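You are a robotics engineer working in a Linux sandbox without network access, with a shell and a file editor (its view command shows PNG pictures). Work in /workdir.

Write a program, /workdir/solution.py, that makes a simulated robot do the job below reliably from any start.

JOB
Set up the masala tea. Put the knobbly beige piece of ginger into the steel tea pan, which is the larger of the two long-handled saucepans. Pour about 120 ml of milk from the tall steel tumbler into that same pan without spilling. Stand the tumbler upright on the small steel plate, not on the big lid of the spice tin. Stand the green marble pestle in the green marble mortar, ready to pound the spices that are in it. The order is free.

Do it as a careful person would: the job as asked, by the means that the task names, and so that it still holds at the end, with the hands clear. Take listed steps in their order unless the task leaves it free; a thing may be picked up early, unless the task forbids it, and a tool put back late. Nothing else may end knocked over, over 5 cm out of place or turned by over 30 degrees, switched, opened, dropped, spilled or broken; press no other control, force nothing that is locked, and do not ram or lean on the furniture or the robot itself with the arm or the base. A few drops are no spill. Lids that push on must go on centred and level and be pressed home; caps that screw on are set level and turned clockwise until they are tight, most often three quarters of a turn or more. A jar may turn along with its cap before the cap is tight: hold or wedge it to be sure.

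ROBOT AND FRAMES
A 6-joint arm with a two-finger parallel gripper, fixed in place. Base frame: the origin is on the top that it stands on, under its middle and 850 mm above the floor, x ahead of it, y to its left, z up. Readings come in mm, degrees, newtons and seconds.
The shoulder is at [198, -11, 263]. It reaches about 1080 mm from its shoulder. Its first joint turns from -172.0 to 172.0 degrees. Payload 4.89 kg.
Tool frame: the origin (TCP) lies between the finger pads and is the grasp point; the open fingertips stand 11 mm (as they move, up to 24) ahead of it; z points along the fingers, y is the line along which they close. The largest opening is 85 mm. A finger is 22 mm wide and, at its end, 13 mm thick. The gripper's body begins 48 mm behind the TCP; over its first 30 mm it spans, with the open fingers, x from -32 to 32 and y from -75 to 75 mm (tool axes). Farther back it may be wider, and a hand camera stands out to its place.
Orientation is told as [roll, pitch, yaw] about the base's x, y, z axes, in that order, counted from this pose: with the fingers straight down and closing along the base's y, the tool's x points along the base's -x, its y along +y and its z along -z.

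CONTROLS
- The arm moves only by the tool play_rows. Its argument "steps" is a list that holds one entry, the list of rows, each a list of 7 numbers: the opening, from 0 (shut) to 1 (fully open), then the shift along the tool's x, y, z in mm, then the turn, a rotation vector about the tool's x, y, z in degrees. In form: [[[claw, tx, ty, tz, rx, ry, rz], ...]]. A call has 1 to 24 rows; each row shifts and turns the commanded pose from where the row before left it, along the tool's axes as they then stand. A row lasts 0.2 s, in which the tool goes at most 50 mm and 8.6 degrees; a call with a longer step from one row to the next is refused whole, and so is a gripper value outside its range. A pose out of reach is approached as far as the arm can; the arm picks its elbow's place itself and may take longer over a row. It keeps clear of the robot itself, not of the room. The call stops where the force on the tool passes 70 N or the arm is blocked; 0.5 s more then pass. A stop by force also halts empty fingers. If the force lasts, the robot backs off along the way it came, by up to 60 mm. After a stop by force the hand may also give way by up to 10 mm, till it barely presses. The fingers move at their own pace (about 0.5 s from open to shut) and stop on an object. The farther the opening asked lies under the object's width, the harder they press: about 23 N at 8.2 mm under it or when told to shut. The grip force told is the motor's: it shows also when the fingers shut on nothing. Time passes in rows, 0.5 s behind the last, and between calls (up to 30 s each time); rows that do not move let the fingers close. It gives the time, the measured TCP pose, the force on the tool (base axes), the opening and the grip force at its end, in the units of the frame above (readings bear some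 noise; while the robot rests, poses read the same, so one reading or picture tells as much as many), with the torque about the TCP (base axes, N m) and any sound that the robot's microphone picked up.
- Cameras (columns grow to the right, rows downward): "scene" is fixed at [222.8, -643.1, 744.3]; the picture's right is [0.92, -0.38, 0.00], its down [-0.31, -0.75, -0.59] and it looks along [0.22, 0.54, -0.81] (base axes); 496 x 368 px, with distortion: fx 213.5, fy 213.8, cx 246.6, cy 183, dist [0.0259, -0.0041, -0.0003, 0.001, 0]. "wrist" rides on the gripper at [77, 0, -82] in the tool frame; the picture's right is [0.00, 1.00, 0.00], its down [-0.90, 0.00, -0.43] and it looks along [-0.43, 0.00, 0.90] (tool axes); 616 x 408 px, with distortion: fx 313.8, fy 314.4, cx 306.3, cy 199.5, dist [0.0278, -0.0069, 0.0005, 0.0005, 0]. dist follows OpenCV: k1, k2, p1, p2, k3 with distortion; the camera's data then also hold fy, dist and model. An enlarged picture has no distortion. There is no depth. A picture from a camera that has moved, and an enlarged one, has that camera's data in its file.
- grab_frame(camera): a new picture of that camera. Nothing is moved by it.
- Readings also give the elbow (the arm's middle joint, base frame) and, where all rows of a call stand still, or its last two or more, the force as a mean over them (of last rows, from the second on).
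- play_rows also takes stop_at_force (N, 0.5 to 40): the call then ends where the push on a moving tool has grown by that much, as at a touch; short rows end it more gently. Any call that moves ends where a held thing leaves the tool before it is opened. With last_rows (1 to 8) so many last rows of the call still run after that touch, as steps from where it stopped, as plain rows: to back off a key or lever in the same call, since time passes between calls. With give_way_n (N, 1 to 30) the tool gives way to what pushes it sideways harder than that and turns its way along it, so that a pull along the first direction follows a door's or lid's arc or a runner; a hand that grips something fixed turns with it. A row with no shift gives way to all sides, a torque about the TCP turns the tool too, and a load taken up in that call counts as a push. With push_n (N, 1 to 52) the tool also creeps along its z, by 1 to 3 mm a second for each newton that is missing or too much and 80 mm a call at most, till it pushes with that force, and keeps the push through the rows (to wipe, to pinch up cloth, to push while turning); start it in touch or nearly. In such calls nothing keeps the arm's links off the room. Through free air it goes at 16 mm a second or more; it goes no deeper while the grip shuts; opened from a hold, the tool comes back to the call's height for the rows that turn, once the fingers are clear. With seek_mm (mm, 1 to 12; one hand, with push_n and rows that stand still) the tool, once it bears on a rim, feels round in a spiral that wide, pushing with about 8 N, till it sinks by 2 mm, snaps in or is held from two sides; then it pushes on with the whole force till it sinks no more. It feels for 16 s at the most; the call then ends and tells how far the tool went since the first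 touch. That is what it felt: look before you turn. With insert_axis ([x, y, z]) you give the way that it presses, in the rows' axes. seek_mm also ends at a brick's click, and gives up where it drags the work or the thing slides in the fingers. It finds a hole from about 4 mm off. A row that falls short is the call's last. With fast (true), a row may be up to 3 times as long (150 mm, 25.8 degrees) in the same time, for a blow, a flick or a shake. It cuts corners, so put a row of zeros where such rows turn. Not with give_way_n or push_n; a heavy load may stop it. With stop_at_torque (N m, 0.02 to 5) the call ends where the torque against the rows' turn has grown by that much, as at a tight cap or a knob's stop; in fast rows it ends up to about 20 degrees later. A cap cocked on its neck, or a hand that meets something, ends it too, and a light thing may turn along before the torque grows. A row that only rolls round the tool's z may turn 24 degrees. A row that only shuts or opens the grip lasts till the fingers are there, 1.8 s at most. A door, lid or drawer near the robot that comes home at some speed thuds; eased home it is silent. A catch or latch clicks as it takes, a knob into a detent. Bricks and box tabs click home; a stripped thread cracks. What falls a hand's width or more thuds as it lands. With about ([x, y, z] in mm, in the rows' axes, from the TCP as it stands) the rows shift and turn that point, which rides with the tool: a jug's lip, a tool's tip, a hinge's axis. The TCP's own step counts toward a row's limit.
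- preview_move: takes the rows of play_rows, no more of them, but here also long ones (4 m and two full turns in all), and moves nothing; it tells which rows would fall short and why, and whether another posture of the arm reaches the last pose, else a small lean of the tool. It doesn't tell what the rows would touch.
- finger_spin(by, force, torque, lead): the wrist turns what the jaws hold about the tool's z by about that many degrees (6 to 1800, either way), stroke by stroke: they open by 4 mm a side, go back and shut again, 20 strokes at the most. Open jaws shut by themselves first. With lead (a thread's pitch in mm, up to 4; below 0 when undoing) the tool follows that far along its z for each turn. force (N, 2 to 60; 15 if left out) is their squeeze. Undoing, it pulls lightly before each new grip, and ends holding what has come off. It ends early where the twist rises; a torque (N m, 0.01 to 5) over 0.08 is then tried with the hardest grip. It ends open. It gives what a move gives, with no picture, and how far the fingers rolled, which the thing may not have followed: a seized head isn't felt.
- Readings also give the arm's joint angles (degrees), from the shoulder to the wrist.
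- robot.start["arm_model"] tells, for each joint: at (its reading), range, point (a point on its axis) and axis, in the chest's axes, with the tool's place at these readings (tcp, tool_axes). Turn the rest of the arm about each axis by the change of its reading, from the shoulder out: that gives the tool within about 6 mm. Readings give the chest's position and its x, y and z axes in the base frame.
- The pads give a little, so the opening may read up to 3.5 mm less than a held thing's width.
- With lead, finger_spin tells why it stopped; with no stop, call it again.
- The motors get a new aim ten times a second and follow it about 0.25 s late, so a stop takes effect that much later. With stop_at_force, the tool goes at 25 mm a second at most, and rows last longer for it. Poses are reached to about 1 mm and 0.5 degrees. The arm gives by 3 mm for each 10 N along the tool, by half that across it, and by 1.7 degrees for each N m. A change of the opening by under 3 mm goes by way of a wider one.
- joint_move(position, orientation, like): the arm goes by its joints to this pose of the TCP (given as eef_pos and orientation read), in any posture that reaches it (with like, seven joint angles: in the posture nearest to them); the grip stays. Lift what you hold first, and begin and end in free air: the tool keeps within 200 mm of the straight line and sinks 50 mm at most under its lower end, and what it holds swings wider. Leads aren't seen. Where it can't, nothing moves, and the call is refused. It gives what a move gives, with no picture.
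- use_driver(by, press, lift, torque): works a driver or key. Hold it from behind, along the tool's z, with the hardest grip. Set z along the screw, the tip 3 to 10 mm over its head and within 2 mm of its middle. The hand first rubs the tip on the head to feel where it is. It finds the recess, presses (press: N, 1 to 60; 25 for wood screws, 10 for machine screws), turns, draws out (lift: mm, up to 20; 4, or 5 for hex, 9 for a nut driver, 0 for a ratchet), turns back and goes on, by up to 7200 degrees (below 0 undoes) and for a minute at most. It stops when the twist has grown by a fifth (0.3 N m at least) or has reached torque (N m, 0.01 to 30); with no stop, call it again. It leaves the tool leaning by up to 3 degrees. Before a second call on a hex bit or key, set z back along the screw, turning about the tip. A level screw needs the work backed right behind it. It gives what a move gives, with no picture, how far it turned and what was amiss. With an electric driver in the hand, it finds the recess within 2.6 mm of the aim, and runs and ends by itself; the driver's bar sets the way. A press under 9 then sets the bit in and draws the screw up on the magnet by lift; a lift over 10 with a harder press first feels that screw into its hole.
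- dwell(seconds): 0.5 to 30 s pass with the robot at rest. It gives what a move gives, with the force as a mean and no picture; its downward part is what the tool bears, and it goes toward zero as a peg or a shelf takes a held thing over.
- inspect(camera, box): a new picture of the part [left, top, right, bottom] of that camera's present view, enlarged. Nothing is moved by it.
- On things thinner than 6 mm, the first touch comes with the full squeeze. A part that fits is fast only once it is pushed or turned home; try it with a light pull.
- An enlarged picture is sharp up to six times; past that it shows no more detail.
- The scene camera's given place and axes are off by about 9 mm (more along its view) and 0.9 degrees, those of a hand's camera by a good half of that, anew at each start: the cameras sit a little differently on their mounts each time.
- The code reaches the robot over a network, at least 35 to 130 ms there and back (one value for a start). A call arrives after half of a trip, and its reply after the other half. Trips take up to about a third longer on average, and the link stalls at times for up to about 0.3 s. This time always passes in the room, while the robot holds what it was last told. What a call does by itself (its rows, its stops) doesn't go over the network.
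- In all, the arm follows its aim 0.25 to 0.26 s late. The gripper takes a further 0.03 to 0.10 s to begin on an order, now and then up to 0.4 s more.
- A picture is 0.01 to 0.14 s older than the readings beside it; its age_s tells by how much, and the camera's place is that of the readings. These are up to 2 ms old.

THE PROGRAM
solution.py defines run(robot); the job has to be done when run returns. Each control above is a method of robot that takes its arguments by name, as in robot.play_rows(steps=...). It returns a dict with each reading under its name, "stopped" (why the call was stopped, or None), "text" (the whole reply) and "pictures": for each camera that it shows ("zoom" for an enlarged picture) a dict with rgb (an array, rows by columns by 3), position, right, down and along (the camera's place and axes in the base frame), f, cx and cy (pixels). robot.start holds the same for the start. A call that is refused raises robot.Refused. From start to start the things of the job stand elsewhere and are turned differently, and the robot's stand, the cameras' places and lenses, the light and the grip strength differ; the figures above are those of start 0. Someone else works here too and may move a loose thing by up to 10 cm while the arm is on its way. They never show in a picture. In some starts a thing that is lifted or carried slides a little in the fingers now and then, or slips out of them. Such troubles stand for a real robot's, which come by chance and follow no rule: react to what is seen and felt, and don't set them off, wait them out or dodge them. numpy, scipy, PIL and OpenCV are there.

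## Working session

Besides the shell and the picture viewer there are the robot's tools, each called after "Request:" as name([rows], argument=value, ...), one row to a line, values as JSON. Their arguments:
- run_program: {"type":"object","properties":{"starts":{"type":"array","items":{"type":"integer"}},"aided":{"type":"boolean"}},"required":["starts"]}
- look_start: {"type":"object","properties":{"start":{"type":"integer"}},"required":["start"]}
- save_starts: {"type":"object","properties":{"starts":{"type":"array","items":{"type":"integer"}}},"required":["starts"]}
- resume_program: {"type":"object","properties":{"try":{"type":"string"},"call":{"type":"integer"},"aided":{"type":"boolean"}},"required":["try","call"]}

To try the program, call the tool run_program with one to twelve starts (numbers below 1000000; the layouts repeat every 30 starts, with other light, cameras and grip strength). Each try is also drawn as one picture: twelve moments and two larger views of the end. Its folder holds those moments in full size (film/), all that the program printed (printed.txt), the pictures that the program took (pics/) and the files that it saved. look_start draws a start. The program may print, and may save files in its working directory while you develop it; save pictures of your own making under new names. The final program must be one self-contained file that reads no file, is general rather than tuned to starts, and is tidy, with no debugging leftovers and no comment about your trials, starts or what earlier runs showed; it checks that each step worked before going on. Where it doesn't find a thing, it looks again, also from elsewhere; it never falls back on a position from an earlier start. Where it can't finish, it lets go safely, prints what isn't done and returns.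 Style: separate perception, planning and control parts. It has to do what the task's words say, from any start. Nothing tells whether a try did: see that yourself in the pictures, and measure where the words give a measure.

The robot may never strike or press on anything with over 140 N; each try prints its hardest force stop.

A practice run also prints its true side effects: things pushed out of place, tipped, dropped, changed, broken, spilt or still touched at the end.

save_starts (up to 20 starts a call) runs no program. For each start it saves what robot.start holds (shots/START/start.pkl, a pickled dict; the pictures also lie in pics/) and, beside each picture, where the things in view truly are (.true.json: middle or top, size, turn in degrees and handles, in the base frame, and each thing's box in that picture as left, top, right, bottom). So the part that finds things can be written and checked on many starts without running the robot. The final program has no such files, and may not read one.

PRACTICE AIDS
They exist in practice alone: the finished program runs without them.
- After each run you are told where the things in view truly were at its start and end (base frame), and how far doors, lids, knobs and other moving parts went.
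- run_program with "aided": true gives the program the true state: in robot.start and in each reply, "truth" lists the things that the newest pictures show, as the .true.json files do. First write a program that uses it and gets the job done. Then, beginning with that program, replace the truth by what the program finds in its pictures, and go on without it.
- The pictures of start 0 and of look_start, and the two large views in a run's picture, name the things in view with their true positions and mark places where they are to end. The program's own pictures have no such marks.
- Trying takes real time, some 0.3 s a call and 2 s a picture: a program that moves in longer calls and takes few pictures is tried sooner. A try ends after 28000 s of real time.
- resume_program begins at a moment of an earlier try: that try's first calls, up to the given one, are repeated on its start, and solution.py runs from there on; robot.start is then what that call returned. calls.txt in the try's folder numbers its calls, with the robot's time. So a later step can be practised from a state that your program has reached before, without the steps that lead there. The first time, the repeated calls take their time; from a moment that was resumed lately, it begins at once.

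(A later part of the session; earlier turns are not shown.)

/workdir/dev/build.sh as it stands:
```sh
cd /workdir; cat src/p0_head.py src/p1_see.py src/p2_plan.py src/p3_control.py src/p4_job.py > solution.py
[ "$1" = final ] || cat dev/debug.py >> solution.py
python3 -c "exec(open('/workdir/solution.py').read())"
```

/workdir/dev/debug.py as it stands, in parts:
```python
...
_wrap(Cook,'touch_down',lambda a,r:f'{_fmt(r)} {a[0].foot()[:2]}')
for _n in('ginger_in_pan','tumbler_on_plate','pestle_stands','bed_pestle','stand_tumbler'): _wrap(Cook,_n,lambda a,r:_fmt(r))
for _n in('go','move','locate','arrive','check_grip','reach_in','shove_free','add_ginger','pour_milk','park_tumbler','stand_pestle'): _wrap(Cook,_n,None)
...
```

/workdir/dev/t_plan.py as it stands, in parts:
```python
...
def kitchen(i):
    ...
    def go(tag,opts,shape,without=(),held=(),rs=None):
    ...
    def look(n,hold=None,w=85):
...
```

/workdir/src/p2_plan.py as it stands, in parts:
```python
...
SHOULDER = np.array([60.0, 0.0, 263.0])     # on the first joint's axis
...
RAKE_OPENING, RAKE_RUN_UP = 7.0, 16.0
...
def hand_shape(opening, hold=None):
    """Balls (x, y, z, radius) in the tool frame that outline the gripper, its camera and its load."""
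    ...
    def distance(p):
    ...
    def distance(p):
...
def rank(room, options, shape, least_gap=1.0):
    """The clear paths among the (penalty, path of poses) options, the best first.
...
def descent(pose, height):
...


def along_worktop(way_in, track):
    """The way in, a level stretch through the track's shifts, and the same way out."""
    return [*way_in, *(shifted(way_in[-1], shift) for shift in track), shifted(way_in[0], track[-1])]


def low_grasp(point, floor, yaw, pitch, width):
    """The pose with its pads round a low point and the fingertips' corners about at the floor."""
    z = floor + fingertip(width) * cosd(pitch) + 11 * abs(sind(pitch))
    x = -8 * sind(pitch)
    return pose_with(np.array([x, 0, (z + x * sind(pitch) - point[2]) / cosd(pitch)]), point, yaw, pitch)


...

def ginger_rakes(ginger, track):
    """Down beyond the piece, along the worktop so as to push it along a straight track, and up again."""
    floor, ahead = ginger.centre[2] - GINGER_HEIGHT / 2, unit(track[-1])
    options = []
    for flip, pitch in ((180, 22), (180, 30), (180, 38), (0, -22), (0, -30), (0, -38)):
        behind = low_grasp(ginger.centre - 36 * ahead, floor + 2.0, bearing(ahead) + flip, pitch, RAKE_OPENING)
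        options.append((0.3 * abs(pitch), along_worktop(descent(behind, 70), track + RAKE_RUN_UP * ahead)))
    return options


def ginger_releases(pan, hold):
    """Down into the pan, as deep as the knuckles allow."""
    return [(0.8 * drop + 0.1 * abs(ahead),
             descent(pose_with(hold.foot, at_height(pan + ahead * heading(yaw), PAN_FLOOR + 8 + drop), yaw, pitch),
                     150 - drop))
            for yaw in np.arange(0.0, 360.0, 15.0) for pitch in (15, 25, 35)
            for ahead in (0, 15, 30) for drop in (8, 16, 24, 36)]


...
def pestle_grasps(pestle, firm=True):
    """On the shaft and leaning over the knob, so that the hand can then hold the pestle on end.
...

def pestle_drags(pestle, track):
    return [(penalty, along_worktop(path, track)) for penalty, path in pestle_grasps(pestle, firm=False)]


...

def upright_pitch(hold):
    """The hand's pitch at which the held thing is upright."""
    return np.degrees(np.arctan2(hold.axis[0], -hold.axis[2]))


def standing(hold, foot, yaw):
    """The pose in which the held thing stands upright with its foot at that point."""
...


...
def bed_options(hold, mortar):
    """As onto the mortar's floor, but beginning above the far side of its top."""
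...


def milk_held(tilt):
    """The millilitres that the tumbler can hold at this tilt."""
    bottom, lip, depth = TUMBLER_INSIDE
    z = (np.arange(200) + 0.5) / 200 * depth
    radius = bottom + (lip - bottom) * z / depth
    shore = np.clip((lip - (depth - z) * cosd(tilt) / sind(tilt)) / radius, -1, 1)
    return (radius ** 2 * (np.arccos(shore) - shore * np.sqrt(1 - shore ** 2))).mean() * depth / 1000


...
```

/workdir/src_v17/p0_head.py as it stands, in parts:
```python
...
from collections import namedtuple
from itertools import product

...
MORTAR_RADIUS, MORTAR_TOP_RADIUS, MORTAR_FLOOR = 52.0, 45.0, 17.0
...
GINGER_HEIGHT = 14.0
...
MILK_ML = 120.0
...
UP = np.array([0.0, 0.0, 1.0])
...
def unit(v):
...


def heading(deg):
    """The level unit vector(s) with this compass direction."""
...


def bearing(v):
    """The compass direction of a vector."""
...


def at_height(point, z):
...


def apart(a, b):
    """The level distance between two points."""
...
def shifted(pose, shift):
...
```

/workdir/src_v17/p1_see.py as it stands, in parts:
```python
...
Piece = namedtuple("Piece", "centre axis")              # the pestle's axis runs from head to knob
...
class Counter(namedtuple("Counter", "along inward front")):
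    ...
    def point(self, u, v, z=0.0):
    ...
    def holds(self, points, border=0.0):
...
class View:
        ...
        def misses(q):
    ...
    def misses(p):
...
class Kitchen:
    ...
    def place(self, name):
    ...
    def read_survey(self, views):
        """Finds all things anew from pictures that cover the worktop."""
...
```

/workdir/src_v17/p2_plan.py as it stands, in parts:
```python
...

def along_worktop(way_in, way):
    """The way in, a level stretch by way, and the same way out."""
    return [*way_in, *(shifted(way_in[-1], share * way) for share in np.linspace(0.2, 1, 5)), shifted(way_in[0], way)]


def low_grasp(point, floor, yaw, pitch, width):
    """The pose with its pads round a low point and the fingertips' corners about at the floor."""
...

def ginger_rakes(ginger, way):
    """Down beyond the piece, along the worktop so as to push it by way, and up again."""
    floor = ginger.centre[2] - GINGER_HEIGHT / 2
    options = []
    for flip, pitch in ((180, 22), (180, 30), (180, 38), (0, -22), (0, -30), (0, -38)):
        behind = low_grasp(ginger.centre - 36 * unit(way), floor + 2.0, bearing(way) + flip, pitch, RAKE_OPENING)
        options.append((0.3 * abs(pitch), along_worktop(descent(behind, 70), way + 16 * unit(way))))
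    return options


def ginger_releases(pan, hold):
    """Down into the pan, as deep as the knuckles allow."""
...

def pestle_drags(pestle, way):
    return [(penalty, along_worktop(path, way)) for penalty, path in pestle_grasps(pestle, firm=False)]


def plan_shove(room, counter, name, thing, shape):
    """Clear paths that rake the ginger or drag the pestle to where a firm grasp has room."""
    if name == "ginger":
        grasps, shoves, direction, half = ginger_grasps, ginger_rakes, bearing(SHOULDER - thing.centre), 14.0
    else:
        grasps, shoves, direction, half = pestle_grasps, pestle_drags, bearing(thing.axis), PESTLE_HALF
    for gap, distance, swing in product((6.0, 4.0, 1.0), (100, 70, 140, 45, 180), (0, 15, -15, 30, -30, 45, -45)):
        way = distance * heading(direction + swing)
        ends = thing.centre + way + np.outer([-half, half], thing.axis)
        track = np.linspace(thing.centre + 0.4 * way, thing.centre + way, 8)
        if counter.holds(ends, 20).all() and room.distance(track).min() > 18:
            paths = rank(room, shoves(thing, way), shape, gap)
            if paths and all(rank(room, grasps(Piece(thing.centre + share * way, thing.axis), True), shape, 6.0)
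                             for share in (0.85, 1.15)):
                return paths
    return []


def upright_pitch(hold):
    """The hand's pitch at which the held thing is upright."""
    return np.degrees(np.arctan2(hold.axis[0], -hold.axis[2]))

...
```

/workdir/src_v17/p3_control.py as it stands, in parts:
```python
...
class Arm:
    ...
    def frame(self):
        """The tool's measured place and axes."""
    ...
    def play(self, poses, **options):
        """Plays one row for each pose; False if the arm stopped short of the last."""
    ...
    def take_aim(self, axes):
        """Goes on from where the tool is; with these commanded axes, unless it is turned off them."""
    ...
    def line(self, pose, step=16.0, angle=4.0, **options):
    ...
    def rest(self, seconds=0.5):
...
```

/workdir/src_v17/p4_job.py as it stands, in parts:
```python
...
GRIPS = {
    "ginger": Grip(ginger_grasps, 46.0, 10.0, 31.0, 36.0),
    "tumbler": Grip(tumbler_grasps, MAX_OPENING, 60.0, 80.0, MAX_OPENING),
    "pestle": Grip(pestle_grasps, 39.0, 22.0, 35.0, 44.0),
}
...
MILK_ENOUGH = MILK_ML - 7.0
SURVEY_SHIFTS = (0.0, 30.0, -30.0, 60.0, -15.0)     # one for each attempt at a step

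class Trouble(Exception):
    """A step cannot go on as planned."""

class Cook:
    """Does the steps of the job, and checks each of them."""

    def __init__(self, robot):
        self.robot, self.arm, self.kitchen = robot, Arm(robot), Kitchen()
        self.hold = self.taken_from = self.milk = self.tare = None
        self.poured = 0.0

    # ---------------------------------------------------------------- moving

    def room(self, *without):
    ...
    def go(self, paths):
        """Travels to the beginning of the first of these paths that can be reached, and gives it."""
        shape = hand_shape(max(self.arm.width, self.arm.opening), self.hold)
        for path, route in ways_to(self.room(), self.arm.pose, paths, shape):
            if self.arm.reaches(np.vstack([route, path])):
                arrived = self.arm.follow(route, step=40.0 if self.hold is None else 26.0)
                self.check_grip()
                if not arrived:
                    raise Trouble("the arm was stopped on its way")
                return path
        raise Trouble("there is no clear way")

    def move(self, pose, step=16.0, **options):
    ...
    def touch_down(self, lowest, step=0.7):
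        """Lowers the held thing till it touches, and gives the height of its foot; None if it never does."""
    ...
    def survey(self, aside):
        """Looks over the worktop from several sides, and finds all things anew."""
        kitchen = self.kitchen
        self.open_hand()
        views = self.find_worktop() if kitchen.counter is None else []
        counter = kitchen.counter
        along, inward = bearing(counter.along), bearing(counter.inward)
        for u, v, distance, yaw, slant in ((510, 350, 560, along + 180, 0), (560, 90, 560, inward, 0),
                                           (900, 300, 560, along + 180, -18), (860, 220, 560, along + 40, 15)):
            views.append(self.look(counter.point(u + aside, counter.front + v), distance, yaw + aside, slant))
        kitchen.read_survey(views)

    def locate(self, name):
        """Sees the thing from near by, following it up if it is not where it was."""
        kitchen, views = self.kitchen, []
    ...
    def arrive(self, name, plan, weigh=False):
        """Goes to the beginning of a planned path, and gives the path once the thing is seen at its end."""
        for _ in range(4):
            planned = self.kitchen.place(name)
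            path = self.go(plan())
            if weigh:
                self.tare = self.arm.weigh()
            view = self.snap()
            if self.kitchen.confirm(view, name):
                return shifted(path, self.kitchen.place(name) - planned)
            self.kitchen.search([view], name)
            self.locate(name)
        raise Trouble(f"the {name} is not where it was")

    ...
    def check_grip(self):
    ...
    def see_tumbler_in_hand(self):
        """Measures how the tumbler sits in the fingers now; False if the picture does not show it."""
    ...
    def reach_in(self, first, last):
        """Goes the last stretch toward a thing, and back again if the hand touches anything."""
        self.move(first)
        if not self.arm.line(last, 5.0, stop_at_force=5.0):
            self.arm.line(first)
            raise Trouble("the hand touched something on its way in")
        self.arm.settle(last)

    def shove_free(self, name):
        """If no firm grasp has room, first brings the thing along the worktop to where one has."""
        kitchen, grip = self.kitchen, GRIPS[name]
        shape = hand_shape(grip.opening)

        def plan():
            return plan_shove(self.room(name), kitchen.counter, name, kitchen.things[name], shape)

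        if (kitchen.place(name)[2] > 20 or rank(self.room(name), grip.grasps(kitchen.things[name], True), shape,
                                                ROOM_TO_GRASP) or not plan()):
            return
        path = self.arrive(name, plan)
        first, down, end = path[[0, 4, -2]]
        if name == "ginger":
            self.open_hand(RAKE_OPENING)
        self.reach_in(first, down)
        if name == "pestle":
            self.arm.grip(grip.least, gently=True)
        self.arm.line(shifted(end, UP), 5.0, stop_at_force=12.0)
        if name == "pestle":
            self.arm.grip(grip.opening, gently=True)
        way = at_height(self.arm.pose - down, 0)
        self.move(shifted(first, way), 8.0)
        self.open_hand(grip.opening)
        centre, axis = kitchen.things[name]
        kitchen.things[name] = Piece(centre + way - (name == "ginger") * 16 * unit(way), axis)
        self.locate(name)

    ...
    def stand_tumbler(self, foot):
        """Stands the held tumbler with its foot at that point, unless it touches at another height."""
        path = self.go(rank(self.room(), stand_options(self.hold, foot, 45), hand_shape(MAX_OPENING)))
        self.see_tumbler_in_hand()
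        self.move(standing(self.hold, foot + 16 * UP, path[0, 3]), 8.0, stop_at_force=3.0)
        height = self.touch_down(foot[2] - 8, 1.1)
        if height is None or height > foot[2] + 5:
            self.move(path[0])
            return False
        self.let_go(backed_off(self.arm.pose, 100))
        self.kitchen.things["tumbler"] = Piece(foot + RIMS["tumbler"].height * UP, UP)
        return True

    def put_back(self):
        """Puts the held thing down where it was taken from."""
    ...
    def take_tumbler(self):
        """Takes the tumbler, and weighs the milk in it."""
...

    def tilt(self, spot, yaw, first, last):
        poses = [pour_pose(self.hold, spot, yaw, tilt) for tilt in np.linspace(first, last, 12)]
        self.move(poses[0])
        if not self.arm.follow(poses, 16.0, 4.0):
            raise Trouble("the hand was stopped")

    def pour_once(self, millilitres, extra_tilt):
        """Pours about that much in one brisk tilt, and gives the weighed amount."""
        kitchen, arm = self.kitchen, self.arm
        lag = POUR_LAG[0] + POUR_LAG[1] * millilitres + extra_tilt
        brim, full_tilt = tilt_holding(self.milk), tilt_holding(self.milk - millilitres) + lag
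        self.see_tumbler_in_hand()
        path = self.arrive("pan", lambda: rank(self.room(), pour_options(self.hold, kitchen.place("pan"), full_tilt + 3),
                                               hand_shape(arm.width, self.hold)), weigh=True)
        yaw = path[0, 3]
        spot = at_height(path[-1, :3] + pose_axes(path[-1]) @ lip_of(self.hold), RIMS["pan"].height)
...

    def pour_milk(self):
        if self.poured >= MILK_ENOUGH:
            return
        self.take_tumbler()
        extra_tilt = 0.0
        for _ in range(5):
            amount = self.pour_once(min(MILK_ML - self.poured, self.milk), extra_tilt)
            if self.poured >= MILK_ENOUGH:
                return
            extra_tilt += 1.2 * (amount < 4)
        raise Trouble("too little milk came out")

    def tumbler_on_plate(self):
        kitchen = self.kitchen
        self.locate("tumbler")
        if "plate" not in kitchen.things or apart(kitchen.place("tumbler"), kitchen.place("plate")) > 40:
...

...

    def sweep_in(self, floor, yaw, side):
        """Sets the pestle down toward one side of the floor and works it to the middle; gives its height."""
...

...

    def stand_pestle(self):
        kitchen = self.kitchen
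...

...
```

```bash
cd /workdir; export OMP_NUM_THREADS=1 OPENBLAS_NUM_THREADS=1; python3 - <<'E'
p='/workdir/src/p2_plan.py';s=open(p).read()
def cut(a,b,new):
    global s
    i=s.index(a);s=s[:i]+new+s[s.index(b,i):]
cut('def along_worktop','def low_grasp','''def along_worktop(way_in, way):
    """The way in, a level stretch by way, and the same way out."""
    return [*way_in, *(shifted(way_in[-1], share * way) for share in np.linspace(0.2, 1, 5)), shifted(way_in[0], way)]


''')
cut('def ginger_rakes','def ginger_releases','''def ginger_rakes(ginger, way):
    """Down beyond the piece, along the worktop so as to push it by way, and up again."""
    floor = ginger.centre[2] - GINGER_HEIGHT / 2
    options = []
    for flip, pitch in ((180, 22), (180, 30), (180, 38), (0, -22), (0, -30), (0, -38)):
        behind = low_grasp(ginger.centre - 36 * unit(way), floor + 2.0, bearing(way) + flip, pitch, RAKE_OPENING)
        options.append((0.3 * abs(pitch), along_worktop(descent(behind, 70), way + RAKE_RUN_UP * unit(way))))
    return options


''')
cut('def pestle_drags','def upright_pitch','''def pestle_drags(pestle, way):
    return [(penalty, along_worktop(path, way)) for penalty, path in pestle_grasps(pestle, firm=False)]


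def plan_shove(room, counter, name, thing, shape):
    """Clear paths that rake the ginger or drag the pestle, past all else, to where a firm grasp has room."""
    if name == "ginger":
        grasps, shoves, direction = ginger_grasps, ginger_rakes, bearing(SHOULDER - thing.centre)
        body, distances = thing.centre[None], (100, 70, 140, 45, 180)
    else:
        grasps, shoves, direction = pestle_grasps, pestle_drags, bearing(thing.axis)
        body, distances = at_height(thing.centre, 30) + np.outer([-42, -21, 0, 21, 42], thing.axis), (65, 45, 100, 140)
    least = min(room.distance(body).min() - 1.5, 18)
    ways = [distance * heading(direction + swing) for distance in distances for swing in (0, 15, -15, 30, -30, 45, -45)]
    ways = [way for way in ways if counter.holds(body + way, 28).all() and room.distance(body + way).min() > 21
            and room.distance(np.linspace(body, body + way, 12)).min() > least]
    for gap, way in product((6.0, 1.0), ways):
        paths = rank(room, shoves(thing, way), shape, gap)
        if paths and all(rank(room, grasps(Piece(thing.centre + share * way, thing.axis), True), shape, 6.0)
                         for share in (0.85, 1.15)):
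            return paths
    return []


''')
s=s.replace('''def milk_held(tilt):''','''def rubbing_strokes(middle, yaw):
    """Points to and fro across the mortar's floor along the fingers' closing line, and the way back to its middle."""
    offsets = np.arange(-RUBBING_REACH, RUBBING_REACH + 1, 2.0)
    return middle + offsets[:, None] * heading(yaw + 90)


def milk_held(tilt):''') if 0 else s
open(p,'w').write(s)

p='/workdir/src/p4_job.py';s=open(p).read()
cut('    def sweep_in','    def stand_pestle','''    def rub(self, target, yaw):
        """Slides the pestle's head lightly over what is under it to the target; gives its height there."""
        arm, foot = self.arm, self.foot()
        points = np.linspace(foot, at_height(target, foot[2]), int(apart(foot, target) / 2) + 2)[1:]
        arm.take_aim(arm.aim[1])
        arm.play([standing(self.hold, point, yaw) for point in points], push_n=RUBBING_FORCE,
                 insert_axis=(arm.frame[1].T @ -UP).tolist())
        arm.rest()
        arm.take_aim(arm.aim[1])
        self.check_grip()
        return self.foot()[2]

    def clear_floor(self, middle, yaw):
        """Sets the pestle down on the spices and edges them aside; gives its height, None if it misses.

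        The strokes follow the fingers' closing line, in which the pestle cannot swing.
        """
        side = 14 * heading(yaw + 90)
        if (not self.arm.line(standing(self.hold, middle + side + 14 * UP, yaw), 3.0, stop_at_force=3.0)
                and self.foot()[2] > MORTAR_FLOOR + 20 or self.touch_down(MORTAR_FLOOR - 5) is None):
            return None
        for end in (-side, side, -side):
            if self.rub(middle + end, yaw) < ON_THE_FLOOR:
                break
        return self.rub(middle, yaw)

    def bed_pestle(self):
        """Brings the held pestle down to the mortar's floor. False if it misses the mortar.

        A touch on the mortar's top first tells how far the pestle stands out of the hand.
        """
        mortar = self.kitchen.place("mortar")
        path = self.go(rank(self.room(), bed_options(self.hold, mortar), hand_shape(GRIPS["pestle"].release)))
        yaw = path[0, 3]
        top = self.touch_down(mortar[2] - 18)
        if top is not None:
            self.hold = self.hold._replace(foot=self.hold.foot - (top - mortar[2]) * self.hold.axis)
            self.move(shifted(self.arm.pose, 12 * UP))
            self.move(standing(self.hold, mortar + 12 * UP, yaw))
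            for lines_left, ahead in reversed(list(enumerate((0, 3, -3, -6, 6, 0)))):
                height = self.clear_floor(at_height(mortar, MORTAR_FLOOR) + ahead * heading(yaw), yaw)
                if height is None:
                    break
                if height < ON_THE_FLOOR + 0.2 * (5 - lines_left) or not lines_left:
                    return True
                self.move(shifted(self.arm.pose, 8 * UP), 4.0)
        self.move(shifted(self.arm.pose, (mortar[2] + 30 - self.foot()[2]) * UP))
        return False

''')
s=s.replace('''            for lines_left, ahead in reversed(list(enumerate((0, 3, -3, -6, 6, 0)))):
''','''            for ahead, slack in RUBBING_LINES:
''').replace("if height < ON_THE_FLOOR + 0.2 * (5 - lines_left) or not lines_left:","if height < ON_THE_FLOOR + slack:")
s=s.replace('''SURVEY_SHIFTS =''','''MOST_SWING = 5.0            # of the tumbler in the fingers, before it is taken anew
RUBBING_FORCE = 2.0
RUBBING_LINES = ((0, 0.0), (6, 0.0), (-6, 0.2), (3, 0.5), (-3, 1.0), (0, 20.0))     # offset, and the height allowed
ON_THE_FLOOR = MORTAR_FLOOR + 0.6
SURVEY_SHIFTS =''')
s=s.replace('''centre + way - (name == "ginger") * 16 * unit(way)''','''centre + way - (name == "ginger") * RAKE_RUN_UP * unit(way)''')
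# bumps
s=s.replace('''        self.poured = 0.0

''','''        self.poured, self.bumps = 0.0, []

''',1)
s=s.replace('''        for _ in range(4):
            planned = self.kitchen.place(name)
            path = self.go(plan())
''','''        def bumped(path):
            return sum(np.abs(path[:, None] - bump).max(-1).min() < 4 for bump in self.bumps)

        for _ in range(4):
            planned = self.kitchen.place(name)
            path = self.go(sorted(plan(), key=bumped))
''')
s=s.replace("np.abs(path[:, None] - bump).max(-1).min()","np.abs(path - bump).max(1).min()")
s=s.replace('''            self.arm.line(first)
            raise''','''            self.bumps.append(last)
            self.arm.line(first)
            raise''')
cut('''        for u, v, distance, yaw, slant in ((510''','''        kitchen.read_survey(views)''','''        for u, v, distance, yaw, slant in ((510, 350, 560, along + 180, 0), (560, 90, 560, inward, 0),
                                           (900, 300, 560, along + 180, -18), (860, 220, 560, along + 40, 15)):
            with suppress(NoWay):
                views.append(self.look(counter.point(u + aside, counter.front + v), distance, yaw + aside, slant))
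        if len(views) < 3:
            raise Trouble("the worktop cannot be looked over")
''')
s=s.replace('''class Cook:''','''class NoWay(Trouble):
    """The arm has no clear way to where it is to go."""


class Cook:''')
s=s.replace('raise Trouble("there is no clear way")','raise NoWay("there is no clear way")')
cut('    def pour_milk','    def tumbler_on_plate','''    def pour_milk(self):
        extra_tilt = 0.0
        for _ in range(5):
            if self.poured >= MILK_ENOUGH:
                return
            if self.hold is None:
                self.take_tumbler()
            amount = self.pour_once(min(MILK_ML - self.poured, self.milk), extra_tilt)
            extra_tilt += 1.2 * (amount < 4)
            if self.poured < MILK_ENOUGH and self.tumbler_has_swung():
                self.put_back()
        if self.poured < MILK_ENOUGH:
            raise Trouble("too little milk came out")

''')
s=s.replace('''    def tilt(self, spot''','''    def tumbler_has_swung(self):
        grasp_pitch = self.taken_from[1][-1, 4]
        return not self.see_tumbler_in_hand() or abs(upright_pitch(self.hold) - grasp_pitch) > MOST_SWING

    def tilt(self, spot''')
s=s.replace('''        self.see_tumbler_in_hand()
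        path = self.arrive("pan", lambda: rank(self.room(), pour_options''','''        path = self.arrive("pan", lambda: rank(self.room(), pour_options''')
open(p,'w').write(s)
p='/workdir/src/p0_head.py';s=open(p).read()
s=s.replace("from itertools","from contextlib import suppress\nfrom itertools")
open(p,'w').write(s)
p='/workdir/dev/debug.py';s=open(p).read()
s=s.replace("'bed_pestle','stand_tumbler')","'bed_pestle','stand_tumbler','rub','tumbler_has_swung')")
open(p,'w').write(s)
E
sh dev/build.sh; time python3 dev/t_plan.py 0 | sed -e 's/gin z[^|]*| rel[^|]*| //'
```

```text
0  tum z70 y42 p80 g9/40 e96 | pour z276 y-24 p6 g14/37 e28 a9 | plate z96 y72 p80 g40/34 e110 | pes z28 y156 p35 g59/49 e39 s25 | mor z156 y144 p-55 g23/20 e129 4
1  SHOVE ginger p-30 d116 a-179 g54 | tum z56 y42 p80 g33/37 e98 | pour z272 y-24 p6 g13/31 e31 a18 | plate z82 y60 p80 g25/34 e114 | pes z27 y-17 p42 g72/39 e123 s25 | mor z166 y78 p-48 g22/20 e116 5
3  tum z56 y78 p80 g91/48 e88 | pour z272 y-24 p6 g13/58 e31 a18 | plate z82 y90 p80 g26/33 e112 | SHOVE pestle p21 d65 a-0 g3 | pes z28 y91 p28 g34/43 e34 s25 | mor z145 y-114 p-62 g24/20 e36 8
5  SHOVE ginger p38 d116 a90 g27 | tum z56 y108 p80 g61/42 e80 | pour z272 y-24 p6 g13/26 e31 a18 | plate z82 y78 p80 g23/34 e94 | pes z27 y-26 p42 g47/39 e114 s25 | mor z166 y84 p-48 g22/20 e110 5
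7  tum z56 y48 p80 g71/35 e92 | pour z272 y-24 p6 g13/58 e31 a18 | plate z82 y90 p80 g26/34 e107 | SHOVE pestle p21 d65 a-0 g3 | pes z28 y91 p28 g34/43 e34 s25 | mor z145 y-114 p-62 g24/20 e36 5
8  tum z56 y42 p80 g78/37 e94 | pour z272 y-24 p6 g13/58 e31 a18 | plate z82 y72 p80 g26/34 e110 | SHOVE pestle p21 d65 a-0 g3 | pes z28 y91 p28 g34/43 e34 s25 | mor z145 y-114 p-62 g24/20 e36 5
12  SHOVE ginger p-38 d116 a-107 g12 | tum z56 y102 p80 g82/38 e116 | pour z272 y24 p6 g13/56 e35 a18 | plate z82 y120 p80 g26/34 e116 | pes z27 y-158 p42 g46/49 e40 s25 | mor z166 y144 p-48 g22/20 e118 4
13  SHOVE ginger p-30 d116 a-90 g55 | tum z56 y48 p80 g29/35 e93 | pour z272 y-24 p6 g13/57 e31 a18 | plate z82 y72 p80 g26/34 e136 | pes z28 y28 p28 g12/34 e99 s25 | mor z145 y90 p-62 g24/20 e120 4
16  tum z56 y114 p80 g70/41 e79 | pour z272 y-24 p6 g13/32 e31 a18 | plate z82 y90 p80 g26/33 e88 | SHOVE pestle p21 d65 a-0 g3 | pes z28 y91 p28 g34/43 e34 s25 | mor z145 y-114 p-62 g24/20 e36 5
24  SHOVE ginger p-38 d116 a106 g12 | tum z56 y138 p80 g36/43 e82 | pour z272 y-24 p6 g13/58 e31 a18 | plate z82 y66 p80 g26/33 e114 | pes z28 y135 p28 g75/49 e42 s25 | mor z145 y-120 p-62 g24/20 e48 5
25  SHOVE ginger p-38 d116 a16 g15 | tum z56 y96 p80 g64/43 e78 | pour z272 y-24 p6 g13/41 e31 a18 | plate z82 y66 p80 g20/34 e109 | pes z27 y133 p42 g16/21 e46 s25 | mor z166 y0 p-48 g22/20 e46 5
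28  tum z56 y54 p80 g43/34 e78 | pour z272 y-24 p6 g13/58 e31 a18 | plate z82 y72 p80 g26/34 e106 | pes z27 y-121 p42 g13/18 e94 s31 | mor z172 y0 p-48 g28/20 e53 14
real	2m25.480s
user	2m19.371s
sys	0m6.059s
```

```bash
cd /workdir; python3 - <<'E'
p='/workdir/src/p4_job.py';s=open(p).read()
old=s[s.index('        if (not self.arm.line(standing(self.hold, middle + side'):s.index('        for end in (-side')]
s=s.replace(old,'''        self.arm.line(standing(self.hold, middle + side + 14 * UP, yaw), 3.0, stop_at_force=3.0)
        if self.foot()[2] > MORTAR_FLOOR + 20 or self.touch_down(MORTAR_FLOOR - 5) is None:
            return None
''')
open(p,'w').write(s)
E
sh dev/build.sh
```

```text
(no output)
```

Request:
run_program(starts=[122,123,120,121,141,148])

```text
start 122: the program ran to its end; ended at 1454 s after 595 calls; force stops 0; side effects: none; picture: runs/018_start122/film.png
truly, at the start (base frame, mm): ginger piece middle [492.0, -609.0, 7.0], turned -59.0 degrees; steel tea pan middle [772.0, -461.0, 176.0], turned 135.0 degrees; tall steel tumbler middle [207.0, -289.0, 53.0], turned -143.0 degrees; small steel plate middle [443.0, -141.0, 7.0], turned -139.0 degrees; marble pestle middle [513.0, -455.0, 15.0], turned -125.0 degrees; marble mortar middle [439.0, -382.0, 27.0], turned 141.0 degrees
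truly, at the end (base frame, mm): steel tea pan middle [772.0, -461.0, 176.0], turned 135.0 degrees; tall steel tumbler middle [210.0, -302.0, 53.0], turned -149.0 degrees; small steel plate middle [443.0, -141.0, 7.0], turned -139.0 degrees; marble pestle middle [437.0, -381.0, 68.0], turned 125.0 degrees; marble mortar middle [438.0, -382.0, 27.0], turned 141.0 degrees; clove middle [455.0, -390.0, 20.0], turned -49.0 degrees; clove middle [417.0, -370.0, 22.0], turned -114.0 degrees; rice grain middle [548.0, -393.0, 1.0], turned 171.0 degrees; small steel cup middle [481.0, -276.0, 15.0], turned -45.0 degrees; left burner knob middle [692.0, -628.0, 56.0], turned to 0.0 degrees (shut 0.0, open 165.0); peel crumb middle [682.0, -433.0, 1.0], turned -60.0 degrees; left pan support middle [830.0, -514.0, 103.0], turned -47.0 degrees
truly, parts that move: left burner knob turns from 0 (shut) to 165 (open) degrees: 0 at the start, 0 to 0 on the way, 0 at the end; right burner knob turns from 0 (shut) to 165 (open) degrees: 0 at the start, 0 to 0 on the way, 0 at the end; left pantry cupboard door turns from 0 (shut) to 108 (open) degrees: 0 at the start, 0 to 0 on the way, 0 at the end
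Not done: standing the tumbler on the plate, as there is no clear way.
calls 595 pics 100 cpu 93 t 1454.3

start 123: the program ran to its end; ended at 1258 s after 343 calls; force stops 0; side effects: none; picture: runs/018_start123/film.png
truly, at the start (base frame, mm): ginger piece middle [638.0, -692.0, 7.0], turned 7.0 degrees; steel tea pan middle [772.0, -461.0, 176.0], turned 135.0 degrees; tall steel tumbler middle [323.0, -256.0, 53.0], turned 129.0 degrees; small steel plate middle [295.0, -90.0, 7.0], turned 60.0 degrees; marble pestle middle [562.0, -513.0, 15.0], turned -89.0 degrees; marble mortar middle [497.0, -493.0, 27.0], turned -45.0 degrees
truly, at the end (base frame, mm): steel tea pan middle [772.0, -461.0, 176.0], turned 135.0 degrees; tall steel tumbler middle [293.0, -93.0, 57.0], turned 165.0 degrees; small steel plate middle [295.0, -90.0, 7.0], turned 60.0 degrees; marble pestle middle [497.0, -492.0, 68.0], turned -9.0 degrees; marble mortar middle [497.0, -493.0, 27.0], turned -45.0 degrees; clove middle [524.0, -504.0, 25.0], turned 115.0 degrees; small steel cup middle [481.0, -276.0, 15.0], turned -45.0 degrees; left burner knob middle [692.0, -628.0, 56.0], turned to 0.0 degrees (shut 0.0, open 165.0)
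truly, parts that move: left burner knob turns from 0 (shut) to 165 (open) degrees: 0 at the start, 0 to 0 on the way, 0 at the end; right burner knob turns from 0 (shut) to 165 (open) degrees: 0 at the start, 0 to 0 on the way, 0 at the end
calls 343 pics 54 cpu 65 t 1258.2

start 120: the program ran to its end; ended at 891 s after 397 calls; force stops 0; side effects: milk tumbler tipped; spilled 30 ml or g; something was spilt; picture: runs/018_start120/film.png
truly, at the start (base frame, mm): ginger piece middle [545.0, -735.0, 7.0], turned 23.0 degrees; steel tea pan middle [772.0, -461.0, 176.0], turned 135.0 degrees; tall steel tumbler middle [355.0, -353.0, 53.0], turned -27.0 degrees; small steel plate middle [325.0, -155.0, 7.0], turned -30.0 degrees; marble pestle middle [459.0, -600.0, 15.0], turned -24.0 degrees; marble mortar middle [403.0, -486.0, 27.0], turned -44.0 degrees; cumin cup middle [523.0, -4.0, 23.0], turned -45.0 degrees
truly, at the end (base frame, mm): steel tea pan middle [772.0, -461.0, 176.0], turned 135.0 degrees; tall steel tumbler middle [358.0, -357.0, 34.0], turned 159.0 degrees; small steel plate middle [325.0, -155.0, 7.0], turned -30.0 degrees; marble pestle middle [404.0, -480.0, 68.0], turned -18.0 degrees; marble mortar middle [404.0, -486.0, 27.0], turned -45.0 degrees; cardamom pod middle [430.0, -484.0, 23.0], turned -107.0 degrees; clove middle [427.0, -496.0, 22.0], turned 78.0 degrees; clove middle [421.0, -498.0, 21.0], turned 58.0 degrees; cardamom pod middle [421.0, -466.0, 24.0], turned 130.0 degrees; clove middle [412.0, -463.0, 22.0], turned 166.0 degrees; clove middle [400.0, -505.0, 20.0], turned 19.0 degrees; left burner knob middle [692.0, -628.0, 56.0], turned to 0.0 degrees (shut 0.0, open 165.0);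 peppercorn middle [473.0, -285.0, 6.0], turned 155.0 degrees; peppercorn middle [490.0, -279.0, 6.0], turned -143.0 degrees; small steel cup middle [481.0, -276.0, 15.0], turned -45.0 degrees; peppercorn middle [483.0, -279.0, 6.0], turned -45.0 degrees
truly, parts that move: left burner knob turns from 0 (shut) to 165 (open) degrees: 0 at the start, 0 to 0 on the way, 0 at the end; right burner knob turns from 0 (shut) to 165 (open) degrees: 0 at the start, 0 to 0 on the way, 0 at the end; left pantry cupboard door turns from 0 (shut) to 108 (open) degrees: 0 at the start, 0 to 0 on the way, 0 at the end
Not done: pouring the milk, as the tumbler is not seen.
Not done: standing the tumbler on the plate, as the tumbler is not seen.
calls 397 pics 68 cpu 93 t 890.9

start 121: the program ran to its end; ended at 973 s after 345 calls; force stops 0; side effects: none; picture: runs/018_start121/film.png
truly, at the start (base frame, mm): ginger piece middle [616.0, -776.0, 7.0], turned -55.0 degrees; steel tea pan middle [772.0, -461.0, 176.0], turned 135.0 degrees; tall steel tumbler middle [374.0, -341.0, 53.0], turned -118.0 degrees; small steel plate middle [417.0, -154.0, 7.0], turned -178.0 degrees; marble pestle middle [364.0, -536.0, 15.0], turned 163.0 degrees; marble mortar middle [475.0, -442.0, 27.0], turned -31.0 degrees
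truly, at the end (base frame, mm): steel tea pan middle [783.0, -470.0, 176.0], turned 142.0 degrees; tall steel tumbler middle [417.0, -158.0, 57.0], turned -105.0 degrees; small steel plate middle [417.0, -154.0, 7.0], turned -178.0 degrees; marble pestle middle [475.0, -443.0, 68.0], turned -31.0 degrees; marble mortar middle [475.0, -442.0, 27.0], turned -31.0 degrees; small steel cup middle [481.0, -276.0, 15.0], turned -45.0 degrees; left burner knob middle [692.0, -628.0, 56.0], turned to 0.0 degrees (shut 0.0, open 165.0)
truly, parts that move: left burner knob turns from 0 (shut) to 165 (open) degrees: 0 at the start, 0 to 0 on the way, 0 at the end; right burner knob turns from 0 (shut) to 165 (open) degrees: 0 at the start, 0 to 0 on the way, 0 at the end; left pantry cupboard door turns from 0 (shut) to 108 (open) degrees: 0 at the start, 0 to 0 on the way, 0 at the end; right crockery cupboard door turns from 0 (shut) to 108 (open) degrees: 0 at the start, 0 to 0 on the way, 0 at the end
calls 345 pics 49 cpu 57 t 972.5

start 141: the program ran to its end; ended at 638 s after 249 calls; force stops 0; side effects: harm booked: bruised (cardamom, law chai: 0.0 to 0.0224); picture: runs/018_start141/film.png
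truly, at the start (base frame, mm): ginger piece middle [604.0, -386.0, 7.0], turned -98.0 degrees; steel tea pan middle [737.0, -425.0, 176.0], turned 135.0 degrees; tall steel tumbler middle [270.0, -289.0, 53.0], turned 37.0 degrees; small steel plate middle [351.0, -148.0, 7.0], turned -171.0 degrees; marble pestle middle [527.0, -478.0, 15.0], turned -89.0 degrees; marble mortar middle [345.0, -424.0, 27.0], turned -167.0 degrees
truly, at the end (base frame, mm): steel tea pan middle [737.0, -425.0, 176.0], turned 135.0 degrees; tall steel tumbler middle [349.0, -149.0, 57.0], turned 37.0 degrees; small steel plate middle [351.0, -148.0, 7.0], turned -171.0 degrees; marble pestle middle [352.0, -426.0, 68.0], turned -129.0 degrees; marble mortar middle [346.0, -426.0, 27.0], turned -167.0 degrees; cardamom pod middle [367.0, -441.0, 23.0], turned 43.0 degrees; cardamom pod middle [358.0, -449.0, 23.0], turned -167.0 degrees; clove middle [368.0, -433.0, 21.0], turned 62.0 degrees; clove middle [370.0, -420.0, 22.0], turned 7.0 degrees; clove middle [333.0, -446.0, 21.0], turned -37.0 degrees; small steel cup middle [446.0, -240.0, 15.0], turned -45.0 degrees; peppercorn middle [448.0, -244.0, 6.0], turned -45.0 degrees; peppercorn middle [437.0, -241.0, 6.0], turned 64.0 degrees; peppercorn middle [446.0, -234.0, 6.0], turned -16.0 degrees; peppercorn middle [459.0, -235.0, 6.0], turned -88.0 degrees; peppercorn middle [440.0, -228.0, 6.0], turned 113.0 degrees
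truly, parts that move: left burner knob turns from 0 (shut) to 165 (open) degrees: 0 at the start, 0 to 0 on the way, 0 at the end; right burner knob turns from 0 (shut) to 165 (open) degrees: 0 at the start, 0 to 0 on the way, 0 at the end
calls 249 pics 35 cpu 43 t 637.6

start 148: the program ran to its end; ended at 661 s after 234 calls; force stops 0; side effects: none; picture: runs/018_start148/film.png
truly, at the start (base frame, mm): ginger piece middle [496.0, -644.0, 7.0], turned 112.0 degrees; steel tea pan middle [772.0, -461.0, 176.0], turned 135.0 degrees; tall steel tumbler middle [303.0, -387.0, 53.0], turned 158.0 degrees; small steel plate middle [351.0, -170.0, 7.0], turned 53.0 degrees; marble pestle middle [565.0, -438.0, 15.0], turned 59.0 degrees; marble mortar middle [399.0, -546.0, 27.0], turned -11.0 degrees
truly, at the end (base frame, mm): steel tea pan middle [772.0, -461.0, 176.0], turned 135.0 degrees; tall steel tumbler middle [348.0, -171.0, 57.0], turned 177.0 degrees; small steel plate middle [352.0, -170.0, 7.0], turned 53.0 degrees; marble pestle middle [404.0, -547.0, 68.0], turned -130.0 degrees; marble mortar middle [399.0, -546.0, 27.0], turned -11.0 degrees; clove middle [416.0, -564.0, 22.0], turned 50.0 degrees; cardamom pod middle [396.0, -571.0, 23.0], turned -21.0 degrees; clove middle [384.0, -564.0, 21.0], turned -22.0 degrees; left burner knob middle [692.0, -628.0, 56.0], turned to 0.0 degrees (shut 0.0, open 165.0); small steel cup middle [481.0, -276.0, 15.0], turned -45.0 degrees; peppercorn middle [473.0, -276.0, 6.0], turned 64.0 degrees; left pan support middle [830.0, -514.0, 103.0], turned -47.0 degrees; gas stove middle [922.0, -626.0, 56.0], turned -47.0 degrees
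truly, parts that move: left burner knob turns from 0 (shut) to 165 (open) degrees: 0 at the start, 0 to 0 on the way, 0 at the end; right burner knob turns from 0 (shut) to 165 (open) degrees: 0 at the start, 0 to 0 on the way, 0 at the end; left pantry cupboard door turns from 0 (shut) to 108 (open) degrees: 0 at the start, 0 to 0 on the way, 0 at the end; right crockery cupboard door turns from 0 (shut) to 108 (open) degrees: 0 at the start, 0 to 0 on the way, 0 at the end
calls 234 pics 36 cpu 63 t 660.7
```

```bash
cd /workdir; grep -v "dwell" runs/018_start120/dbg.txt | cut -c1-230 | head -70
```

```text
[26] survey dir-44.9 -147 h136 mortar [ 403.6 -486.5]; pan [ 827.6 -516. ]; tin [587.4 -21.2]; tumbler [ 355.3 -353.6]; plate [ 325.9 -156.4]; cup [ 481.2 -275.9]; pestle [ 461.3 -599.2] -24; ginger [ 544.2 -735. ]
[30] confirm pan True [ 827.5 -515.8  209. ] az0 el90 pic6
[34] confirm ginger True [ 544.5 -735.7    7. ] az-160 el0 pic7
[40] confirm ginger True [ 543.8 -736.2    7. ] az-160 el0 pic8
[47] take ginger [ 543.8 -736.2   24.9 -160.5    0. ] w20.5 hold foot[ 0.2 -0.3 17.8] up90.1
[51] confirm pan True [ 827.7 -515.8  209. ] az0 el90 pic9
[61] confirm pan True [ 827.7 -515.9  209. ] az0 el90 pic10
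[65] ginger_in_pan True
[84] survey dir-44.9 -147 h136 mortar [ 403.7 -486.5]; pan [ 827.8 -515.9]; tin [587.2 -21.2]; tumbler [ 355.2 -353.7]; plate [ 325.9 -156.4]; cup [ 481.1 -276. ]; pestle [ 461.5 -599.2] -23
[88] confirm tumbler True [ 355.1 -353.7  104.5] az0 el90 pic16
[93] weigh -3.0 [41.7 80. ]
[95] confirm tumbler True [ 355.3 -353.7  104.5] az0 el90 pic17
[102] take tumbler [ 351.6 -357.    56.5   42.    80. ] w70.0 hold foot[-55.1  -0.4  14.9] up80.0
[104] weigh 282.6 [41.7 79.9]
[106] find_held_tumbler hold foot[-54.9   0.   17.8] up78.9 0.89 pic18
[106] take_tumbler milk 202
[110] weigh 284.5 [-24.1  51.1]
[112] confirm pan True [ 826.9 -515.4  209. ] az0 el90 pic19
[114] find_held_tumbler hold foot[-26.8  -0.   69.8] up40.1 0.54 pic20
[118] find_held_tumbler hold foot[-32.8  -0.   68.8] up42.9 0.39 pic21
[118] TROUBLE in pour_once the tumbler is not seen in the hand [ 777.4 -494.   312.2  -24.2    4.5] 73.6 None
[126] find_held_tumbler hold foot[-43.1  -0.   49.3] up55.4 0.42 pic22
[129] touch_down 11.55 [ 354.3 -354.6]
[130] stand_tumbler False
[151] survey dir-44.9 -147 h135 mortar [ 403.8 -486.5]; pan [ 827.7 -516.1]; tin [587.  -21.2]; plate [ 325.7 -156.5]; cup [ 481.1 -276.1]; pestle [ 461.4 -599.2] -24
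[151] TROUBLE in locate the tumbler is not seen [ 546.  -639.2  429.2   25.2   40.1] 85.2 stopped in row 14: the force on the tool changed by as much as was asked; the commanded pose now lies on the row's line, as far along as the
[170] survey dir-44.9 -147 h135 mortar [ 403.8 -486.3]; pan [ 827.7 -515.8]; tin [587.1 -21.2]; plate [ 326.  -156.3]; cup [ 481.3 -276. ]; pestle [ 461.1 -599.1] -24
[170] TROUBLE in locate the tumbler is not seen [ 516.5 -447.8  428.4  -35.1   40.6] 85.2 stopped in row 14: the force on the tool changed by as much as was asked; the commanded pose now lies on the row's line, as far along as the
[189] miss [2.5 0.2] [ 556.2 -636.   428.2   15.2   40.4]
[191] survey dir-44.9 -147 h135 mortar [ 403.9 -486.4]; pan [ 827.6 -516. ]; tin [587.2 -21.4]; plate [ 325.8 -156.5]; cup [ 481.2 -276.3]; pestle [ 461.7 -599.4] -24
[191] TROUBLE in locate the tumbler is not seen [ 556.2 -636.1  428.2   15.2   40.4] 85.2 stopped in row 14: the force on the tool changed by as much as was asked; the commanded pose now lies on the row's line, as far along as the
[206] miss [2.6 0.3] [ 651.5 -447.7  439.2  140.1    7.7]
[213] survey dir-44.9 -147 h135 mortar [ 403.8 -486.4]; pan [ 827.6 -515.6]; tin [587.  -21.1]; plate [ 325.8 -156.3]; cup [ 481. -276.]; pestle [ 461.4 -599. ] -23
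[213] TROUBLE in locate the tumbler is not seen [ 509.9 -493.2  430.   -19.9   40.4] 85.2 stopped in row 14: the force on the tool changed by as much as was asked; the commanded pose now lies on the row's line, as far along as the
[233] survey dir-44.9 -147 h136 mortar [ 403.7 -486.5]; pan [ 827.7 -515.8]; tin [587.3 -20.8]; plate [ 325.9 -156.2]; cup [ 481.3 -275.8]; pestle [ 461.2 -599.3] -24
[233] TROUBLE in locate the tumbler is not seen [ 512.4 -541.7  429.9   -4.7   40.1] 85.2 stopped in row 14: the force on the tool changed by as much as was asked; the commanded pose now lies on the row's line, as far along as the
[238] miss [2.8 0.2] [ 558.2 -389.3  479.1   80.1   32.8]
[254] survey dir-44.9 -147 h135 mortar [ 403.9 -486.3]; pan [ 827.5 -516.1]; tin [587.4 -21. ]; plate [ 326.  -156.4]; cup [ 481.4 -275.9]; pestle [ 461.7 -600.1] -24
[254] TROUBLE in locate the tumbler is not seen [ 545.1 -639.7  427.6   25.    40.2] 85.2 stopped in row 14: the force on the tool changed by as much as was asked; the commanded pose now lies on the row's line, as far along as the
[273] survey dir-44.9 -147 h135 mortar [ 403.7 -486.4]; pan [ 827.7 -515.8]; tin [587.4 -21.1]; plate [ 326.1 -156.2]; cup [ 481.3 -275.7]; pestle [ 460.9 -599.1] -24
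[273] TROUBLE in locate the tumbler is not seen [ 516.2 -448.1  427.9  -35.1   40.4] 85.2 stopped in row 14: the force on the tool changed by as much as was asked; the commanded pose now lies on the row's line, as far along as the
[293] survey dir-44.9 -147 h135 mortar [ 403.8 -486.7]; pan [ 827.5 -516.2]; tin [587.2 -21.4]; plate [ 325.9 -156.5]; cup [ 481.1 -276.4]; pestle [ 461.4 -599.6] -24
[293] TROUBLE in locate the tumbler is not seen [ 557.2 -637.4  428.1   14.9   40.1] 85.2 stopped in row 14: the force on the tool changed by as much as was asked; the commanded pose now lies on the row's line, as far along as the
[312] survey dir-44.9 -147 h135 mortar [ 403.8 -486.8]; pan [ 827.6 -516. ]; tin [587.  -21.1]; plate [ 326.  -156.4]; cup [ 481.2 -275.9]; pestle [ 461.1 -599.3] -24
[312] TROUBLE in locate the tumbler is not seen [ 508.9 -493.6  427.9  -20.    40.1] 85.2 stopped in row 14: the force on the tool changed by as much as was asked; the commanded pose now lies on the row's line, as far along as the
[333] survey dir-44.9 -147 h136 mortar [ 403.9 -486.5]; pan [ 827.7 -515.8]; tin [586.8 -21.2]; plate [ 325.9 -156.5]; cup [ 481.1 -275.9]; pestle [ 461.6 -599.3] -23
[337] confirm pestle True [ 460.1 -599.6   15.4] az-24 el0 pic63
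[343] confirm pestle True [ 460.7 -599.6   15.4] az-25 el0 pic64
[350] take pestle [ 483.7 -610.    28.   155.7   35. ] w29.3 hold foot[54.8  0.3 54. ] up-54.7
[354] confirm mortar True [ 404.1 -486.6   54. ] az0 el90 pic65
[358] touch_down 56.34 [ 405.1 -532. ]
[363] touch_down 20.70 [ 389.  -487.3]
[365] rub 21.20
[367] rub 21.00
[369] miss [3.  0.3] [ 416.9 -473.7   96.5   90.   -54.8]
[370] rub 18.26
[372] rub 18.93
[376] touch_down 20.86 [ 390.  -479.4]
[378] miss [3.  0.7] [ 416.8 -468.    96.3   89.9  -54.8]
[379] rub 18.06
[381] rub 18.08
[383] rub 18.06
[385] rub 17.33
[385] bed_pestle True
[393] confirm mortar True [ 403.3 -487.3   54. ] az0 el90 pic66
[397] find_pestle_in_mortar [ 404.8 -479.8   68.5] az0 el90 0.06 pic67
[397] pestle_stands True
```

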